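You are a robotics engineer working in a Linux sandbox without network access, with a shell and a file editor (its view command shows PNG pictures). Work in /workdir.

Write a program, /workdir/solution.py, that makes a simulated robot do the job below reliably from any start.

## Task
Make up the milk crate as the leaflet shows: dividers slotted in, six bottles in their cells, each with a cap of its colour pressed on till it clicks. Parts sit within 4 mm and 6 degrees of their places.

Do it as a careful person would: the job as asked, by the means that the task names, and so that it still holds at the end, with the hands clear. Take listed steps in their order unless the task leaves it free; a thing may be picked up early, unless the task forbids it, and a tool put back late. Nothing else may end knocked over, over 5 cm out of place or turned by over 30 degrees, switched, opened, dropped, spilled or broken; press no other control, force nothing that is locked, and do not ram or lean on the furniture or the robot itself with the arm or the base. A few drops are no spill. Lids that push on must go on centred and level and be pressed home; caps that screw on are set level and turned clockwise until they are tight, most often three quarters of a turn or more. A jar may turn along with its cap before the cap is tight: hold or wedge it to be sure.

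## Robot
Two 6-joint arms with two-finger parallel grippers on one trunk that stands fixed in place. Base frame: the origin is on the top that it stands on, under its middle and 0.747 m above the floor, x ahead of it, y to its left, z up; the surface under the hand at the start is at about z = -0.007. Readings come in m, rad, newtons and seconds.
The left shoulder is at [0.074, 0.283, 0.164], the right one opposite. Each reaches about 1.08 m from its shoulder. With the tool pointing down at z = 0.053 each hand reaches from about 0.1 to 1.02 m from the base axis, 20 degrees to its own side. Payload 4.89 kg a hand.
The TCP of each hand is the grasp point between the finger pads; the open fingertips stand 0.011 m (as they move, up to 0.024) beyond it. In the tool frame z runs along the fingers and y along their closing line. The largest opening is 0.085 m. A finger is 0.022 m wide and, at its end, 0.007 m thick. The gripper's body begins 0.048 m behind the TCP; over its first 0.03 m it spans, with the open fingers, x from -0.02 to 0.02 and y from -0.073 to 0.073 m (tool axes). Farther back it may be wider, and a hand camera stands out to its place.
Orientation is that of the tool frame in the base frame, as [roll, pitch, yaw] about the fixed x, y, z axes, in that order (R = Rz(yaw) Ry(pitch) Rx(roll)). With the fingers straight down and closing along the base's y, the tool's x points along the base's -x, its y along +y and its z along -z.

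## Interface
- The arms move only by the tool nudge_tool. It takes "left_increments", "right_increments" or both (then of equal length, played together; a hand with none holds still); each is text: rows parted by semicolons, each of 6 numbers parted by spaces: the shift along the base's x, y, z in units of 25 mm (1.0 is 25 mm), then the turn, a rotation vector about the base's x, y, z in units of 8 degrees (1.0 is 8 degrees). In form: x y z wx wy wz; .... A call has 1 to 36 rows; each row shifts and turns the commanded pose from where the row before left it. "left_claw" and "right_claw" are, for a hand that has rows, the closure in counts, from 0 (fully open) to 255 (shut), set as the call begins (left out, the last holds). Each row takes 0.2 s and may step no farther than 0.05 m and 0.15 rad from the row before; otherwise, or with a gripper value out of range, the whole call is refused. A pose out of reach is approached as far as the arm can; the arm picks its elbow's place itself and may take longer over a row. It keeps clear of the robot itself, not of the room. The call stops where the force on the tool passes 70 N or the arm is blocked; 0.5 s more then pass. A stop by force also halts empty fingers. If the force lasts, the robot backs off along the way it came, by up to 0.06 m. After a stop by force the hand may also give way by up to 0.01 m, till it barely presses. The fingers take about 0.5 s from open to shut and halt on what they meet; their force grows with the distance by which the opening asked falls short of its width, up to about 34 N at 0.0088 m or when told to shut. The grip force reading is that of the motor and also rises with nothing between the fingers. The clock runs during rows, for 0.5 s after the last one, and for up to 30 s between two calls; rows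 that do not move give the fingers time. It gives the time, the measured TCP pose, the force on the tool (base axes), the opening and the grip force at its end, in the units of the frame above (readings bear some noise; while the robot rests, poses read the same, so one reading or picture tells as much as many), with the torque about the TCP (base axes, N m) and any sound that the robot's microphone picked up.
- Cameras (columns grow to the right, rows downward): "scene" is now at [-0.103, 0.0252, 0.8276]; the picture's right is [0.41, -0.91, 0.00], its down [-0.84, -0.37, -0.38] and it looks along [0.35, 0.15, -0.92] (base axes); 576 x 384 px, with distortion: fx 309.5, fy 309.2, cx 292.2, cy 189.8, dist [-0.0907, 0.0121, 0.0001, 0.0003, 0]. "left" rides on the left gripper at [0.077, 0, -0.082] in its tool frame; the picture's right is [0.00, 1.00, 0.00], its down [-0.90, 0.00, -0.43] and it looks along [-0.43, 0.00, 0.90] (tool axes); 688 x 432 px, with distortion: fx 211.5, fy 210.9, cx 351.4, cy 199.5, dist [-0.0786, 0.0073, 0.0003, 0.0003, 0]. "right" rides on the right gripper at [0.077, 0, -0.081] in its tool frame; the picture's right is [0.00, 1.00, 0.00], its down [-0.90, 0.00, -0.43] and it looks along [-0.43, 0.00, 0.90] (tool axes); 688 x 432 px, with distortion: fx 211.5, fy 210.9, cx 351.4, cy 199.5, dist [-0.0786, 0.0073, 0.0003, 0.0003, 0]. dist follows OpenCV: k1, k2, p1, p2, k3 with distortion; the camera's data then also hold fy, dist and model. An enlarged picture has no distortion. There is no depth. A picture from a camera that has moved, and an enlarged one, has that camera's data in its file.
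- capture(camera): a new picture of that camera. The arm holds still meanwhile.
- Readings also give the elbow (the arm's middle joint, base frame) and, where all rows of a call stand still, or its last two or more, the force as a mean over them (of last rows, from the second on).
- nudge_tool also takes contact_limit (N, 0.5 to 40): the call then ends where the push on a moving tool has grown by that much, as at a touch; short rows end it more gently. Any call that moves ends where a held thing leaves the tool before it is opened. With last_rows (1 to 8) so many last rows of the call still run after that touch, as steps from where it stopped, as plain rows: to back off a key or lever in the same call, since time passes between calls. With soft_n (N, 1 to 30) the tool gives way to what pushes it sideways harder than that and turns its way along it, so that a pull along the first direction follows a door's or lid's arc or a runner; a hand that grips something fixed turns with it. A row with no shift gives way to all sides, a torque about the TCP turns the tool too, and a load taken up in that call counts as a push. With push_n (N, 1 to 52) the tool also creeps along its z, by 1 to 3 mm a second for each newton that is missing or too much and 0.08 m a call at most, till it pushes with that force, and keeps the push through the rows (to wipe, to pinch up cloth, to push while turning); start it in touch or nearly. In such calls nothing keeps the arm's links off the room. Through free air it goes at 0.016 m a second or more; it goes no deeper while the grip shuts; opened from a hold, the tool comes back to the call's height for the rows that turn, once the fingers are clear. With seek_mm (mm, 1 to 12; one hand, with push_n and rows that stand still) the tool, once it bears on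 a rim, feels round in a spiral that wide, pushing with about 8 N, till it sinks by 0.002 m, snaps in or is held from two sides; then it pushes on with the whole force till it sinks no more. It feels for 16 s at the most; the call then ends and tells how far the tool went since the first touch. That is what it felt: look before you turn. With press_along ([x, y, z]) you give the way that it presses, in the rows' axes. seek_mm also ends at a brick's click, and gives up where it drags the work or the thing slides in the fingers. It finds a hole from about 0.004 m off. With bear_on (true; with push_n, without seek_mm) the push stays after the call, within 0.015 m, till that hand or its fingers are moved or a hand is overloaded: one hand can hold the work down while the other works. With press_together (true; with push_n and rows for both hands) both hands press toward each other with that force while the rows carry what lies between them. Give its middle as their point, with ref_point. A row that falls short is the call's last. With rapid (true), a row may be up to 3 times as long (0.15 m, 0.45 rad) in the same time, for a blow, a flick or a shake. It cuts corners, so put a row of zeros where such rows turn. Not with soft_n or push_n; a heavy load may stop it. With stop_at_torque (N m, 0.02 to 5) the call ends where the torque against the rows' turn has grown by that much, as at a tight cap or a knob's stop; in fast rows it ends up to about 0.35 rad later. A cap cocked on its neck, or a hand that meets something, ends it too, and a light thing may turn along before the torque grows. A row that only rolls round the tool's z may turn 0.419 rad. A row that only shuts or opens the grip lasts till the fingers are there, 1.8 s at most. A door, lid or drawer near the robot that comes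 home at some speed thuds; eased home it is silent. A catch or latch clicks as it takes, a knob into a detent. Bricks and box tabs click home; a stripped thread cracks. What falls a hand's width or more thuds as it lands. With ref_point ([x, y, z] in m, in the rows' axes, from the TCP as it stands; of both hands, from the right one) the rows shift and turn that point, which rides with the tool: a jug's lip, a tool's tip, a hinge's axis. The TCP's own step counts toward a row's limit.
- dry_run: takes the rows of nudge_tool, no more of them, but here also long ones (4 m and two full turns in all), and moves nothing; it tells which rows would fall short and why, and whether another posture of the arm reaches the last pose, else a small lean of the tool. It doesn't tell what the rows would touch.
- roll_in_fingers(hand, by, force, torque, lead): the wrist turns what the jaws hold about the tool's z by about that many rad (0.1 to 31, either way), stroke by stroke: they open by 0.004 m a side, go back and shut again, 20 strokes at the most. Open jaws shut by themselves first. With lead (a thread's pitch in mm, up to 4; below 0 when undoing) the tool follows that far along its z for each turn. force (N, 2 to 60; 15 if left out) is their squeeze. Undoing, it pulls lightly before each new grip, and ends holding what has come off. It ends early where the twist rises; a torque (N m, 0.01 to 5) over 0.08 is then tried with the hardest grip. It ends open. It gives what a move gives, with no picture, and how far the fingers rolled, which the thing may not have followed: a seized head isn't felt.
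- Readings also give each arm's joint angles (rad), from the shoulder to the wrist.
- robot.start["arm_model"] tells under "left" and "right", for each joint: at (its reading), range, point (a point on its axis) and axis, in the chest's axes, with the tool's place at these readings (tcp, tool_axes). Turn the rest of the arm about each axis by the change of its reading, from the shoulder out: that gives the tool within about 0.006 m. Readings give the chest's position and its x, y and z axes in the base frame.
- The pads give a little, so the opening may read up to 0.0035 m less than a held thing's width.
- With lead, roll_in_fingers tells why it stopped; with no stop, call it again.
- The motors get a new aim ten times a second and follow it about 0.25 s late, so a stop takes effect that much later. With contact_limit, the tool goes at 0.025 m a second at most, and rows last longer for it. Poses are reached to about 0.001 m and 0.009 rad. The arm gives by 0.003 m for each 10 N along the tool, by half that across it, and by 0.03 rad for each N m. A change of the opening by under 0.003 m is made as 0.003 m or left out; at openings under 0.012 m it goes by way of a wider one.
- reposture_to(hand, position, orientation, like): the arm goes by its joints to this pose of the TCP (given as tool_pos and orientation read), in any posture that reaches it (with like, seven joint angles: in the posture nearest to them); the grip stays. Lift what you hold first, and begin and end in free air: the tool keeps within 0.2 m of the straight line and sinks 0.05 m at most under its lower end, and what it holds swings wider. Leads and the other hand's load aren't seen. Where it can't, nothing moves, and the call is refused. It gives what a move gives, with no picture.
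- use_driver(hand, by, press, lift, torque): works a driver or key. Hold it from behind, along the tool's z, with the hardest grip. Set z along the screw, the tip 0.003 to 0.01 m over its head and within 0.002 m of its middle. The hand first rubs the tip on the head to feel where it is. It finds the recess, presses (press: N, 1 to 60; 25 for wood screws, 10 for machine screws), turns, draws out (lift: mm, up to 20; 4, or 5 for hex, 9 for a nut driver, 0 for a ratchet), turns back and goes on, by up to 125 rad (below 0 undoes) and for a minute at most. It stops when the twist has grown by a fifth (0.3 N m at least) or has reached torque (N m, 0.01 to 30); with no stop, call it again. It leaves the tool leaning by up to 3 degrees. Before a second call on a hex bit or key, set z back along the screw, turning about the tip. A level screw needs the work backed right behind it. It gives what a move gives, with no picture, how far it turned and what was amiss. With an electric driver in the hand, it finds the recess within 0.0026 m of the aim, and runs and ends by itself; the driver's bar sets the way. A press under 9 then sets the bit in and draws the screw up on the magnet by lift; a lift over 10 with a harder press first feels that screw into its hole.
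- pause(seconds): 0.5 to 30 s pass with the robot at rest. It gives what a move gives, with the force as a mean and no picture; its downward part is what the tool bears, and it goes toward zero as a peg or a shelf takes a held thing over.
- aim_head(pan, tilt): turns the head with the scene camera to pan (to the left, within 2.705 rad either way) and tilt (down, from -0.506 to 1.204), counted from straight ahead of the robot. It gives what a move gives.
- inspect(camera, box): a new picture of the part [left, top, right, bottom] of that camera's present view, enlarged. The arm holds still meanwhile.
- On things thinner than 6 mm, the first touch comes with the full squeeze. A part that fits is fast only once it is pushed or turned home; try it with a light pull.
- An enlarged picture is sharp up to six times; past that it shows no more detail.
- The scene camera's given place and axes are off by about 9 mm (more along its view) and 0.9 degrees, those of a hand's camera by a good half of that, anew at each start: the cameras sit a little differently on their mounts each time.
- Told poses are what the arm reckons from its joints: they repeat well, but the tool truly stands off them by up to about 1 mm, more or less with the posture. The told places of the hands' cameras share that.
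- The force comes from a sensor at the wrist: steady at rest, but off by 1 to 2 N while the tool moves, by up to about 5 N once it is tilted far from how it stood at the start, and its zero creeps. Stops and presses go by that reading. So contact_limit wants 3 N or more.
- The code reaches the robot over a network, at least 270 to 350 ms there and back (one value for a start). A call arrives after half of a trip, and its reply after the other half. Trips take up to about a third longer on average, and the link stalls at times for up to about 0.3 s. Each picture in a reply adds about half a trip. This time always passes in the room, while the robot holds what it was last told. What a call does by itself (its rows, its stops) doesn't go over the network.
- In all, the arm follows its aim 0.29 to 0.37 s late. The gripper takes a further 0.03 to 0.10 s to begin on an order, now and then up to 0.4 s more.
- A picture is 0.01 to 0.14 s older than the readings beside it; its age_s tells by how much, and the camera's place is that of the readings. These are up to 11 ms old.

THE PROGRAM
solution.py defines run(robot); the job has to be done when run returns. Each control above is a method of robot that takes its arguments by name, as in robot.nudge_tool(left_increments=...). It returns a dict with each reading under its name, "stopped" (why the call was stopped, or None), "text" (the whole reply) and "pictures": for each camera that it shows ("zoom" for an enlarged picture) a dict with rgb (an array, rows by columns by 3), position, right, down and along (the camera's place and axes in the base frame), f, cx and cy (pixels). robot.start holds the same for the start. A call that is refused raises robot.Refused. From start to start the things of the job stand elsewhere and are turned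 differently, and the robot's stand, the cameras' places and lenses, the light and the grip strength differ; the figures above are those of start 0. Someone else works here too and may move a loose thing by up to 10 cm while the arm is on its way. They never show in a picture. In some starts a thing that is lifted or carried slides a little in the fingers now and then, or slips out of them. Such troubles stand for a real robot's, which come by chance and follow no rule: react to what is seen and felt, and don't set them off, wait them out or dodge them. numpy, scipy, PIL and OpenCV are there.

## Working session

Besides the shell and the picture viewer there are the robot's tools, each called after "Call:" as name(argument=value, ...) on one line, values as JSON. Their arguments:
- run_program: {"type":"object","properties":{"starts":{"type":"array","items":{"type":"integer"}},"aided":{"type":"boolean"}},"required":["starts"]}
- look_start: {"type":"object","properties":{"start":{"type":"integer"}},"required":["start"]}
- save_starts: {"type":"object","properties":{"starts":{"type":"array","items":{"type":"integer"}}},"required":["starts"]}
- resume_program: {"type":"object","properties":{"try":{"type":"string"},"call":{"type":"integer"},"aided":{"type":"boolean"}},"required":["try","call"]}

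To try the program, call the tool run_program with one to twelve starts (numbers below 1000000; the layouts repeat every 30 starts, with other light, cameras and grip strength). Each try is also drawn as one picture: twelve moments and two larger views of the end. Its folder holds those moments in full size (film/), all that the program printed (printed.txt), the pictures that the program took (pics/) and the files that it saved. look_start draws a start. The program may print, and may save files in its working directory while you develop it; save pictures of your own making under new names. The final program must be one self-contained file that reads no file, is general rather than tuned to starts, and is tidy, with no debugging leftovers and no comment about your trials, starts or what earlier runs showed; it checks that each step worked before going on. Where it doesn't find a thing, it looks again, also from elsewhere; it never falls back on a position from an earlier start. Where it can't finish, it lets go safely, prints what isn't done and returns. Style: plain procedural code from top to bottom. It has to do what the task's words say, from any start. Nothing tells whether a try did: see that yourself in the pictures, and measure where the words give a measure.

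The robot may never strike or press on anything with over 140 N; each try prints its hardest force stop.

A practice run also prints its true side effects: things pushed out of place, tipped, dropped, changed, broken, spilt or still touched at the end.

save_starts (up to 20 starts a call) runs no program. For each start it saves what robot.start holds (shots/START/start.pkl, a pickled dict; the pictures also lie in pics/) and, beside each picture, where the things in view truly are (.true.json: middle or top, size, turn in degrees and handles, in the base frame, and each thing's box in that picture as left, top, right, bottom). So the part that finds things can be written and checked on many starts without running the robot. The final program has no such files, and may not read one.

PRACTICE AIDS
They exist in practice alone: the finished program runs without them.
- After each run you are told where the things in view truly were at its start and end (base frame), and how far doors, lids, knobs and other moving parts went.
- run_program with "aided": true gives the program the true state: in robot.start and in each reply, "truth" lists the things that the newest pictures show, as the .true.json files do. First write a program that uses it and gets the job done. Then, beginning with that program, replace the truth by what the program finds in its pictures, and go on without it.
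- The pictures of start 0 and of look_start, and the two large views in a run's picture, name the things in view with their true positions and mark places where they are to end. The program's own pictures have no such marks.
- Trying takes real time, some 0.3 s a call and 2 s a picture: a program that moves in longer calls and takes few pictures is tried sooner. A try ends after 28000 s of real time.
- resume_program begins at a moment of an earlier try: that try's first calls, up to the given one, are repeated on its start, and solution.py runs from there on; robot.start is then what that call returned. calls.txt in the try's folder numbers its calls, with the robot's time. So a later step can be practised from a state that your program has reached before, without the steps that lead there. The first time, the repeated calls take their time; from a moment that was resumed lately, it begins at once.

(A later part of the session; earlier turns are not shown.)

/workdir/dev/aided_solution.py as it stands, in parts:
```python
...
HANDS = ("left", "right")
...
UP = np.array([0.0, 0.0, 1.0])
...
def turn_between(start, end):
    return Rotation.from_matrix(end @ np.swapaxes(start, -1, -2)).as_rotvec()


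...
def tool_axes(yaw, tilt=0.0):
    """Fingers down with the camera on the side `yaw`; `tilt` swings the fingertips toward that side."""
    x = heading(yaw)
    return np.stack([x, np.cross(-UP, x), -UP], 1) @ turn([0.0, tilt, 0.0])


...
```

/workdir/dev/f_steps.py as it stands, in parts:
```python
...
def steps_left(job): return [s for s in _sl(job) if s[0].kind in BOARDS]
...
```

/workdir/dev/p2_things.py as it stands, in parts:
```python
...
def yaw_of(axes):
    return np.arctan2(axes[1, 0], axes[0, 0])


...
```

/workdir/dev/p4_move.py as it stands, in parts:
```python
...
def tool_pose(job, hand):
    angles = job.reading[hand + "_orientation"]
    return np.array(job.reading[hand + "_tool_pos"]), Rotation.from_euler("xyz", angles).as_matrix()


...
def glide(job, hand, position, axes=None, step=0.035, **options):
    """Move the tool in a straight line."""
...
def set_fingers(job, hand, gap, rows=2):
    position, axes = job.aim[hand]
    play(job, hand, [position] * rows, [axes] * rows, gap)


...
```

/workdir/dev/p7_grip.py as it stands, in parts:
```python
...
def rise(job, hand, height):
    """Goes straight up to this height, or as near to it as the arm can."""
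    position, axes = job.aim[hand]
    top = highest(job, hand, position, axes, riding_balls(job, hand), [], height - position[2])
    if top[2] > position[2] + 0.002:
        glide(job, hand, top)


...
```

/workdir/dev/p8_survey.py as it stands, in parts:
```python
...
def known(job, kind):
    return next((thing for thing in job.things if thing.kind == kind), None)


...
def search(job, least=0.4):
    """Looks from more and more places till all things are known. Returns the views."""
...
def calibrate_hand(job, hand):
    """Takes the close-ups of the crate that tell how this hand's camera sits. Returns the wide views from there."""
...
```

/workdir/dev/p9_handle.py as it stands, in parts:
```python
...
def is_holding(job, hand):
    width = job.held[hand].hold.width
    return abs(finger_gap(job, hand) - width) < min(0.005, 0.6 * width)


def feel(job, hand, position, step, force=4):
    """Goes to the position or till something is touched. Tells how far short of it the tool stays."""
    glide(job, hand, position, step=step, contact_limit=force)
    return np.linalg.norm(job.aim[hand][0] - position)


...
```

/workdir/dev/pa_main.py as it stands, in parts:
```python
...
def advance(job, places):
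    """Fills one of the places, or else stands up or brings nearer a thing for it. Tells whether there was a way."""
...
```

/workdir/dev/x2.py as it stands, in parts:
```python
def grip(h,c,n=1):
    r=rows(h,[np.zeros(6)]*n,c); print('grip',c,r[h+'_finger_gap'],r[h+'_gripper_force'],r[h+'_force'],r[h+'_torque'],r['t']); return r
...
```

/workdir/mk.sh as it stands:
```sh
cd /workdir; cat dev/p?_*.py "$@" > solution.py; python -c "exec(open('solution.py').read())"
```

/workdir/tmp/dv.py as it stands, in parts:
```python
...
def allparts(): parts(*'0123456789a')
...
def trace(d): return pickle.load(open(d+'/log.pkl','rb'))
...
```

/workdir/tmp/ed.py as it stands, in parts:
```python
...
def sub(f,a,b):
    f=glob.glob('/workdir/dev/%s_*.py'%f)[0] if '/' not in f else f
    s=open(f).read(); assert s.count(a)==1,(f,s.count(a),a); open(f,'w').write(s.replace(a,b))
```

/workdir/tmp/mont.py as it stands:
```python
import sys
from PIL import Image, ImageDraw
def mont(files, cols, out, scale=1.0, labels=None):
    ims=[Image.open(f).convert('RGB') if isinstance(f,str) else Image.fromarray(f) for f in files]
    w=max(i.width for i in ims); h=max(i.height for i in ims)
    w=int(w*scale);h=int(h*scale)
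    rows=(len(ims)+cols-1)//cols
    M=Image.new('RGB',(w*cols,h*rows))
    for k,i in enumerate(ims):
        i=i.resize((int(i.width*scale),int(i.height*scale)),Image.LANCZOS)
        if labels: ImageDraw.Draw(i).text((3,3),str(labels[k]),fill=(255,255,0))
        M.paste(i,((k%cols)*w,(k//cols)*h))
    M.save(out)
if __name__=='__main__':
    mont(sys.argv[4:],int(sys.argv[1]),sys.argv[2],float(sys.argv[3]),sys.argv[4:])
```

```bash
cd /workdir && cat tmp/dv.py && cat tmp/show.sh tmp/ed.py tmp/resume.py dev/x10.py && ls runs | tail -12 && grep -v '^$' runs/026_start156/printed.txt | sed -n 1,120p
```

```text
import json,cv2,numpy as np,glob,pickle,os,sys
from PIL import Image
np.set_printoptions(precision=4,suppress=True,linewidth=200)
def load(f):
    j=json.load(open(f.replace('.png','.json'))); p={k:(np.array(v) if isinstance(v,list) else v) for k,v in j.items()}
    p['rgb']=np.array(Image.open(f).convert('RGB')); return p
def proj0(pic,P):
    d=np.array(P)-pic['position']; z=d@pic['along']; x=d@pic['right']/z; y=d@pic['down']/z
    k=pic.get('dist',np.zeros(5)); r2=x*x+y*y; g=1+k[0]*r2+k[1]*r2*r2
    return np.stack([pic['f']*x*g+pic['cx'],pic.get('fy',pic['f'])*y*g+pic['cy']],-1)
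def plane_img(pic,o,ax,ay,w,h,res,grid=0.05):
    U,V=np.meshgrid(np.arange(w)*res,np.arange(h)*res)
    P=np.array(o)+U[...,None]*np.array(ax)+V[...,None]*np.array(ay)
    im=cv2.remap(pic['rgb'],proj0(pic,P).astype(np.float32),None,cv2.INTER_LINEAR)
    if grid:
        n=int(round(grid/res)); im[::n,::3]=(255,255,0); im[::3,::n]=(255,255,0)
    return im
def save(im,f='tmp/m1.png'): Image.fromarray(im).save(f)
def load_survey(d):
    log,truth=pickle.load(open(d+'/survey.pkl','rb'))
    for v in log: v['rgb']=cv2.imdecode(v['rgb'],1)
    return log,truth
sys.path.insert(0,'/workdir/tmp')
from mont import mont
def load_log(d):
    log=pickle.load(open(d+'/log.pkl','rb'))
    for v in log: v['rgb']=cv2.imdecode(v['rgb'],1)
    return log
def parts(*n):
    for k in n: exec(open(glob.glob(f'/workdir/dev/p{k}_*.py')[0]).read(),globals())
SURVEYS=[d for d in sorted(glob.glob('/workdir/runs/00[89]_start*')+glob.glob('/workdir/runs/010_start*'),key=lambda d:int(d.split('start')[1])) if os.path.exists(d+'/survey.pkl')]
def new_job():
    return SimpleNamespace(table=-0.005,things=[],gains={},mounts={c:np.zeros(6) for c in ('scene','left','right')})
def pad(im): return cv2.copyMakeBorder(im,0,432-im.shape[0],0,688-im.shape[1],0)
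def truth_things(truth):
    T=[]
    for t in truth:
        k=[k for k in ('cap','bottle','crate','long divider','short divider','rack') if k in t['name']]
        if not k: continue
        n=t['name']; col='green' if 'semi' in n or 'green' in n else 'blue' if 'whole' in n or 'blue' in n else 'red' if k[0] in('cap','bottle') else 'wood'
        R=turn(np.radians(t['yaw'])*UP); p=np.array(t['centre'])-t['size'][2]/2*UP
        if t['tilt']>45:
            R=R@turn([-np.pi/2,0,0]); p=np.array(t['centre'])-R[:,2]*t['size'][2]/2
        o=new_thing(k[0],p,R,col); o.tilt=t['tilt']; o.centre=np.array(t['centre'])
        if not any(x.kind==o.kind and np.linalg.norm(x.centre-o.centre)<0.01 for x in T): T.append(o)
    return T
def fieldpic(job,v):
    f=lambda n:field(job,v,n)[...,None]
    return np.clip(f('wood')*[200,160,0]+f('red')*[255,0,0]+f('green')*[0,255,0]+f('blue')*[0,80,255]+f('paper')*[150,150,150],0,255).astype(np.uint8)
def draw(job,v,im,edges,p,R,col=(255,0,255)):
    e=(camera_pose(job,v)[0]-p)@R; on=np.sum((e-edges[:,:3])*edges[:,6:9],1)*np.sum((e-edges[:,:3])*edges[:,9:12],1)<0
    for x in edges[on]:
        u=project(job,v,p+np.array([x[:3]-x[3:6]*0.3,x[:3]+x[3:6]*0.3])@R.T)
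        cv2.line(im,*[tuple(int(round(a*16)) for a in w) for w in u],col,1,cv2.LINE_AA,4)
    return im
def fitpad(im):
    s=min(431.9/im.shape[0],687.9/im.shape[1])
    return pad(im if im.shape[:2]==(432,688) else cv2.resize(im,(int(im.shape[1]*s),int(im.shape[0]*s)),interpolation=cv2.INTER_AREA))
def mounts_for(d):
    n=d.split('start')[1]; f=[s for s in SURVEYS if s.endswith('start'+n)]
    return pickle.load(open(f[0]+'/mounts.pkl','rb')) if f else None
NEW=sorted(glob.glob('/workdir/runs/022_start*'),key=lambda d:int(d.split('start')[1]))
def mounts_for(d):
    n=d.split('start')[1]; f=[s for s in NEW+SURVEYS if s.endswith('start'+n)]
    return pickle.load(open(f[0]+'/mounts.pkl','rb')) if f else None
def mkview(job,v):
    job.aim=dict(v['tool']); job.reading={h+'_finger_gap':v['gap'][h] for h in v['gap']}
    return new_view(job,v['camera'],v)
def allparts(): parts(*'0123456789a')
def new_job():
    return SimpleNamespace(table=-0.005,things=[],gains={},mounts={c:np.zeros(6) for c in ('scene','left','right')},held=dict.fromkeys(HANDS),outlines=outlines(),calibrated=list(HANDS))
def trace(d): return pickle.load(open(d+'/log.pkl','rb'))
def restore(d,v):
    job=SimpleNamespace(**pickle.loads(v['state']),outlines=outlines())
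    if known(job,'rack'): note_rack(job)
    if 'camera' not in v: return job,None
    f=picfile(d,v)
    return job,new_view(job,v['camera'],dict(v,rgb=np.array(Image.open(f).convert('RGB'))))
def callmap(d): return [0]+[int(l.split()[0]) for l in open(d+'/calls.txt') if l.split()[-1] in('nudge_tool','capture','inspect','aim_head','pause')]
def picfile(d,v): return glob.glob('%s/pics/%03d_*.png'%(d,callmap(d)[v['n']]))[0]
# usage: sh tmp/show.sh dirs : compact log, one line a transfer
for d in "$@"; do echo $d; sed -n '/survey done/,$p' $d/printed.txt | grep -v '^$' | grep -v ' measure close_in\| measure put crate' | sed 's/  */ /g; s/^ *[0-9.]* //; s/\[[^]]*\] -> .*ASIDE.*/ASIDE/; s/\[[^]]*\] -> .*//; s/^#[0-9]* \([^-!]\)/\1/; s/measure //; s/touch lower/T/' | cut -c1-90 | tr '\n' ';' | sed 's/\(#[0-9]*\) ---/\n\1/g'; echo; done
import glob
def sub(f,a,b):
    f=glob.glob('/workdir/dev/%s_*.py'%f)[0] if '/' not in f else f
    s=open(f).read(); assert s.count(a)==1,(f,s.count(a),a); open(f,'w').write(s.replace(a,b))
# usage: python tmp/resume.py try call -> writes tmp/state.py holding the last logged state at or before that call
import sys,pickle,base64,zlib
log=pickle.load(open('/workdir/runs/%s/log.pkl'%sys.argv[1],'rb')); v=[v for v in log if v['n']<=int(sys.argv[2])][-1]
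open('/workdir/tmp/state.py','w').write('''
import base64,zlib
def resumed(robot):
    job=SimpleNamespace(**pickle.loads(zlib.decompress(base64.b64decode(%r))),outlines=outlines(),robot=robot)
    job.reading=robot.start if 'left_tool_pos' in robot.start else job.reading; D.job=job; D.n=%s; note_rack(job)
    if %s: job.aim={h:tool_pose(job,h) for h in HANDS}
    return job
'''%(base64.b64encode(zlib.compress(v['state'])),sys.argv[2],v['n']!=int(sys.argv[2])))
print('state of call',v['n'],v['stack'])
def _run(robot):
    job=resumed(robot); crate=known(job,'crate'); c=in_base(crate,[-.032,0,.07]); rack=known(job,'rack')
    n=0
    for yaw in np.arange(0,6.28,.4):
        A=tool_axes(yaw,-0.45)
        cam=c-0.30*(A@[-.43,0,.9]); p=cam-A@[.077,0,-.082]
        q=inverse('left',p,A)
        if not within_limits(q) or arms_apart('left',*arm_balls('left',q,riding_balls(job,'left'))[:2],joints_of(job,'right')).min()<0.04: continue
        route=find_route(job,'left',joints_of(job,'left'),q,riding_balls(job,'left'),solids_of(job.things),joints_of(job,'right'))
        if route is None or room_left('left',[q],riding_balls(job,'left'),solids_of(job.things),0)[0].min()<0.02 or room_left('left',[q],riding_balls(job,'left'),[],0)[1].min()<0: continue
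        follow(job,'left',route); v=look(job,'left'); look_closely(job,v,c+np.array(list(itertools.product((-.03,.03),repeat=3))))
        say(yaw,[(t['name'],t['centre'],t['yaw'],t['tilt']) for t in D.truth if 'div' in t['name'] or 'crate' in t['name']])
        n+=1
        if n>3: break
023_start153
023_start155
023_start156
024_start156
025_start153
025_start155
025_start156
025_start157
025_start158
026_start156
026_start157
026_start158
   1.3 #1   search 
  22.5 #16    stock 7 True [] [('blue bottle', [0.256, 0.246, 0.023], 'lying')]
  72.8 #35    calibrate left 6 True err 0.4 -0.1 0.0 yaw -0.0
 103.3 #54    calibrate right 6 True err 0.4 -0.3 0.1 yaw -0.5
 103.3 #54   measure survey rack 0.19 by 2.0 
 103.3 #54   stock 19 True [] [('blue cap', [0.219, -0.27, 0.006], ''), ('blue bottle', [0.414, 0.039, 0.052], ''), ('blue cap', [0.304, -0.286, 0.006], ''), ('blue bottle', [0.257, 0.239, 0.027], 'lying'), ('green cap', [0.147, -0.277, 0.006], ''), ('green bottle', [0.446, 0.235, 0.052], ''), ('green bottle', [0.325, 0.207, 0.052], ''), ('green cap', [0.425, -0.123, 0.006], ''), ('red bottle', [0.119, 0.076, 0.052], ''), ('red cap', [0.32, -0.39, 0.006], ''), ('red bottle', [0.244, 0.087, 0.052], ''), ('red cap', [0.176, -0.46, 0.006], '')]
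 103.3 #54  survey done, table -0.0009 cpu 44
 103.3 #54   --- long divider right tilt 0.0 [ 0.483 -0.295  0.007] -> [0.    0.    0.008]  cpu 44
 123.6 #56      measure close_in rack 0.27 by 0.5 ?
 125.9 #58      measure close_in rack 0.31 by 0.6 ?
 127.8 #59     !INJECT 4.0 2.6 -0.0
 140.1 #66     measure put crate 0.58 by 0.7 err 1.1 -0.0 -0.1 yaw -0.6
 148.6 #70      touch squar 17.5
 156.4 #74       touch lower 57.4
 157.5 #75       tq -0.25
 162.0 #77       touch lower 57.3
 163.1 #78       tq -0.19
 172.0 #81       touch lower -0.0
 176.6 #84   --- short divider right tilt 0.0 [ 0.438 -0.303  0.007] -> [0.032 0.    0.008]  cpu 45
 179.2 #86      measure close_in rack 0.30 by 0.7 ?
 181.5 #88      measure close_in rack 0.35 by 0.1 ?
 183.4 #89     !INJECT -2.7 3.4 -2.1
 195.5 #96     measure put crate 0.57 by 1.1 err 2.4 -0.8 -0.1 yaw -0.5
 202.3 #99      touch squar 1.2
 204.2 #100      touch squar 19.9
 214.3 #105       touch lower 53.5
 220.2 #109       touch lower 52.1
 220.2 #109     !FAILED lower [0.0853, 0.0041]
 223.3 #112     measure put crate 0.55 by 0.1 err 1.6 -0.5 -0.1 yaw -0.6
 230.1 #115      touch squar 1.7
 231.9 #116      touch squar 20.7
 242.2 #121       touch lower 50.1
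 242.2 #121     !FAILED lower [0.0853, 0.0041]
 245.2 #124     measure put crate 0.56 by 0.3 err 1.5 -0.8 -0.1 yaw -0.6
 251.9 #127      touch squar 2.0
 253.8 #128      touch squar 20.8
 264.1 #133       touch lower 49.4
 264.1 #133     !FAILED lower [0.0853, 0.0041]
 267.2 #136     measure put crate 0.57 by 0.3 err 1.4 -1.0 -0.1 yaw -0.6
 273.9 #139      touch squar 1.9
 275.7 #140      touch squar 20.8
 284.2 #144       touch lower 55.9
 285.3 #145       tq 0.34
 290.9 #148       touch lower 54.4
 297.0 #152       touch lower 50.8
 297.0 #152     !FAILED lower [0.0853, 0.0041]
 300.1 #155     measure put crate 0.55 by 1.9 err 1.5 -0.6 -0.1 yaw -0.0
 306.8 #158      touch squar 2.3
 308.7 #159      touch squar 21.1
 319.0 #164       touch lower 50.4
 319.0 #164     !FAILED lower [0.0853, 0.0041]
 319.0 #164  !CAPPED
 319.0 #164  end cpu 47
```

```bash
cd /workdir && cat > tmp/a1.py <<'E'
import sys; sys.path.insert(0,'tmp')
import dv; dv.allparts(); from dv import *
d='runs/026_start156'
L=trace(d)
for v in L:
    if 'camera' in v and v['n']>80:
        job=SimpleNamespace(**pickle.loads(v['state']))
        p,A=tool_pose(job,'right')
        print(v['n'],v['k'],v['stack'],p,np.degrees(turn_between(tool_axes(yaw_of(A)),A)@A).round(2), round(np.degrees(yaw_of(A)),1))
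        for t in v['truth']:
            if 'div' in t['name'] or 'crate' in t['name']: print('    ',t['name'],t['centre'],t['yaw'],t['tilt'],t['size'],((np.array(t['centre'])-p)@A*1000).round(1))
print(L[-1]['truth'][0])
E
python tmp/a1.py; ls runs/026_start156/pics | tail -30 | tr '\n' ' '
```

```text
86 34 ['advance', 'transfer', 'take', 'close_in'] [ 0.4342 -0.2816  0.2037] [-0.32 -0.    0.  ] -79.5
     milk crate [0.24, -0.081, 0.032] -23.0 0 [0.204, 0.14, 0.066] [-232.7  153.3  172.6]
     long divider [0.24, -0.081, 0.044] -23.0 0 [0.186, 0.004, 0.074] [-232.7  153.4  160.6]
     short divider [0.394, -0.312, 0.044] -79.0 0 [0.122, 0.004, 0.074] [ 22.5  44.2 159.9]
     short divider [0.438, -0.303, 0.044] -79.0 0 [0.122, 0.004, 0.074] [ 21.7  -0.7 159.7]
88 35 ['advance', 'transfer', 'take', 'close_in'] [ 0.4338 -0.2821  0.1284] [ 0.03  0.23 -0.  ] -79.9
     milk crate [0.24, -0.081, 0.032] -23.0 0 [0.204, 0.14, 0.066] [-232.3  155.7   95.4]
     long divider [0.24, -0.081, 0.044] -23.0 0 [0.186, 0.004, 0.074] [-232.2  155.7   83.4]
     short divider [0.394, -0.312, 0.044] -79.0 0 [0.122, 0.004, 0.074] [22.1 44.5 84.5]
     short divider [0.438, -0.303, 0.044] -79.0 0 [0.122, 0.004, 0.074] [21.  -0.4 84.5]
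96 36 ['advance', 'transfer', 'put'] [ 0.278  -0.0746  0.2402] [ 0.32  0.11 -0.  ] -113.5
     milk crate [0.24, -0.081, 0.032] -23.0 0 [0.204, 0.14, 0.066] [ 20.6  33.5 208.1]
     long divider [0.24, -0.081, 0.044] -23.0 0 [0.186, 0.004, 0.074] [ 20.6  33.4 196.1]
     short divider [0.395, -0.311, 0.044] -79.0 0 [0.122, 0.004, 0.074] [ 169.7 -200.5  197.7]
     short divider [0.268, -0.098, 0.213] -113.0 2 [0.122, 0.004, 0.074] [25.4 -0.  27.3]
112 37 ['advance', 'transfer', 'put'] [ 0.2776 -0.0775  0.2408] [-0.21 -0.17 -0.  ] -113.4
     milk crate [0.24, -0.082, 0.032] -23.0 0 [0.204, 0.14, 0.066] [ 19.7  32.  208.9]
     long divider [0.241, -0.082, 0.044] -23.0 0 [0.186, 0.004, 0.074] [ 19.2  31.1 196.9]
     short divider [0.395, -0.311, 0.044] -79.0 0 [0.122, 0.004, 0.074] [ 168.3 -201.1  195.6]
     short divider [0.268, -0.101, 0.214] -113.0 4 [0.122, 0.004, 0.074] [25.5 -0.6 26.7]
124 38 ['advance', 'transfer', 'put'] [ 0.2778 -0.0774  0.241 ] [-0.09  0.11  0.  ] -113.8
     milk crate [0.24, -0.082, 0.032] -23.0 0 [0.204, 0.14, 0.066] [ 19.   32.4 209.1]
     long divider [0.241, -0.082, 0.044] -23.0 0 [0.186, 0.004, 0.074] [ 18.7  31.5 197.1]
     short divider [0.395, -0.311, 0.044] -79.0 0 [0.122, 0.004, 0.074] [ 166.1 -201.8  197. ]
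     short divider [0.268, -0.101, 0.215] -114.0 4 [0.122, 0.004, 0.074] [25.5 -0.6 26.1]
136 39 ['advance', 'transfer', 'put'] [ 0.2781 -0.0775  0.2405] [ 0.09  0.17 -0.  ] -113.7
     milk crate [0.24, -0.082, 0.032] -23.0 0 [0.204, 0.14, 0.066] [ 18.8  33.4 208.5]
     long divider [0.241, -0.082, 0.044] -23.0 0 [0.186, 0.004, 0.074] [ 18.5  32.5 196.5]
     short divider [0.395, -0.311, 0.044] -79.0 0 [0.122, 0.004, 0.074] [ 166.1 -200.7  197.3]
     short divider [0.268, -0.101, 0.214] -114.0 5 [0.122, 0.004, 0.074] [25.5 -0.2 26.6]
155 40 ['advance', 'transfer', 'put'] [ 0.2787 -0.078   0.2408] [ 0.09 -0.   -0.  ] -113.7
     milk crate [0.241, -0.084, 0.032] -24.0 0 [0.204, 0.14, 0.066] [ 20.6  32.5 208.7]
     long divider [0.242, -0.083, 0.044] -24.0 0 [0.186, 0.004, 0.074] [ 19.3  31.9 196.7]
     short divider [0.395, -0.311, 0.044] -79.0 0 [0.122, 0.004, 0.074] [ 166.7 -199.8  197.1]
     short divider [0.269, -0.101, 0.214] -113.0 4 [0.122, 0.004, 0.074] [25.  -0.3 26.8]
{'name': 'milk crate', 'centre': [0.241, -0.084, 0.032], 'size': [0.204, 0.14, 0.066], 'yaw': -24.0, 'tilt': 0, 'foot_top_z': [-0.001, 0.065]}
059_zoom.json 059_zoom.png 061_right.json 061_right.png 062_zoom.json 062_zoom.png 065_right.json 065_right.png 066_zoom.json 066_zoom.png 069_right.json 069_right.png 071_right.json 071_right.png 081_right.json 081_right.png 105_right.json 105_right.png 107_right.json 107_right.png 116_right.json 116_right.png 134_right.json 134_right.png 148_right.json 148_right.png 162_right.json 162_right.png 183_right.json 183_right.png 
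```

```bash
cd /workdir && cat > tmp/e1.py <<'E'
import sys; sys.path.insert(0,'tmp')
from ed import sub
sub('p9','''    glide(job, hand, position, step=step, contact_limit=force)
    return np.linalg.norm(job.aim[hand][0] - position)
''','''    arrived = glide(job, hand, position, step=step, contact_limit=force)
    return 0.0 if arrived else np.linalg.norm(job.aim[hand][0] - position)
''')
sub('p9','''        feel(job, hand, wall - 0.015 * UP, 0.0015, 13)
        seat = seat + (job.aim[hand][0][2] - wall[2]) * UP
        glide(job, hand, job.aim[hand][0] + 0.032 * UP)
''','''        feel(job, hand, job.aim[hand][0] - 0.016 * UP, 0.0015, 19)
        sag = (tool_pose(job, hand)[0][2] - wall[2]) * UP
        glide(job, hand, wall + sag + 0.032 * UP)
        return seat + sag
''')
sub('p9','''    glide(job, hand, seat + start * UP, step=0.02)
    for attempt in range(7):
        for height, step in ((entry + 0.004, 0.004), (entry - 0.004, 0.0006), (-0.005, entry / 16)):
''','''    glide(job, hand, seat + start * UP, step=0.02)
    edge = entry
    for attempt in range(8):
        for height, step in ((edge + 0.004, 0.004), (edge - 0.004, 0.0006), (-0.005, entry / 16)):
''')
sub('p9','''        if touching[2] < seat[2] + slack or not is_holding(job, hand):
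            return is_holding(job, hand)
        if touching[2] < seat[2] + entry - 0.005:
''','''        edge = touching[2] - seat[2]
        if edge < slack or not is_holding(job, hand):
            return is_holding(job, hand)
        if edge < entry - 0.018:
''')
sub('p9','''    set_fingers(job, hand, grip.hold.width + 0.012)
    grip.thing.position''','''    set_fingers(job, hand, grip.hold.width + 0.012)
    if goal.kind == "short divider" and home.kind == "crate":
        # It swings freely about the long one, so the fingers come near again to comb it straight.
        set_fingers(job, hand, grip.hold.width + 0.0025)
    grip.thing.position''')
sub('p9','''    glide(job, hand, job.aim[hand][0] + 0.03 * UP, step=0.012)
    rise(job, hand, max(job.aim[hand][0][2] + 0.04,''','''    glide(job, hand, job.aim[hand][0] + 0.04 * UP, step=0.012)
    rise(job, hand, max(job.aim[hand][0][2] + 0.03,''')
sub('p6',"MOUTH, 0.25","MOUTH, 0.2")
sub('pa','''    idle = 0
    for _ in range(40):
        if not known(job, "crate") or not steps_left(job) or idle > 2:
            break
        for hand in HANDS:
            if hand not in job.calibrated:
                calibrate_hand(job, hand)
        if not advance(job, steps_left(job)[0]):
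            idle += 1
            search(job)
''','''    patience = 12
    while known(job, "crate") and steps_left(job) and patience > 0:
        steps = steps_left(job)
        for hand in HANDS:
            if hand not in job.calibrated:
                calibrate_hand(job, hand)
        if not advance(job, steps[0]):
            patience -= 2
            search(job)
        if sum(map(len, steps_left(job))) >= sum(map(len, steps)):
            patience -= 1
''')
E
python tmp/e1.py && sh mk.sh dev/w_trace.py
```

```text
(no output)
```

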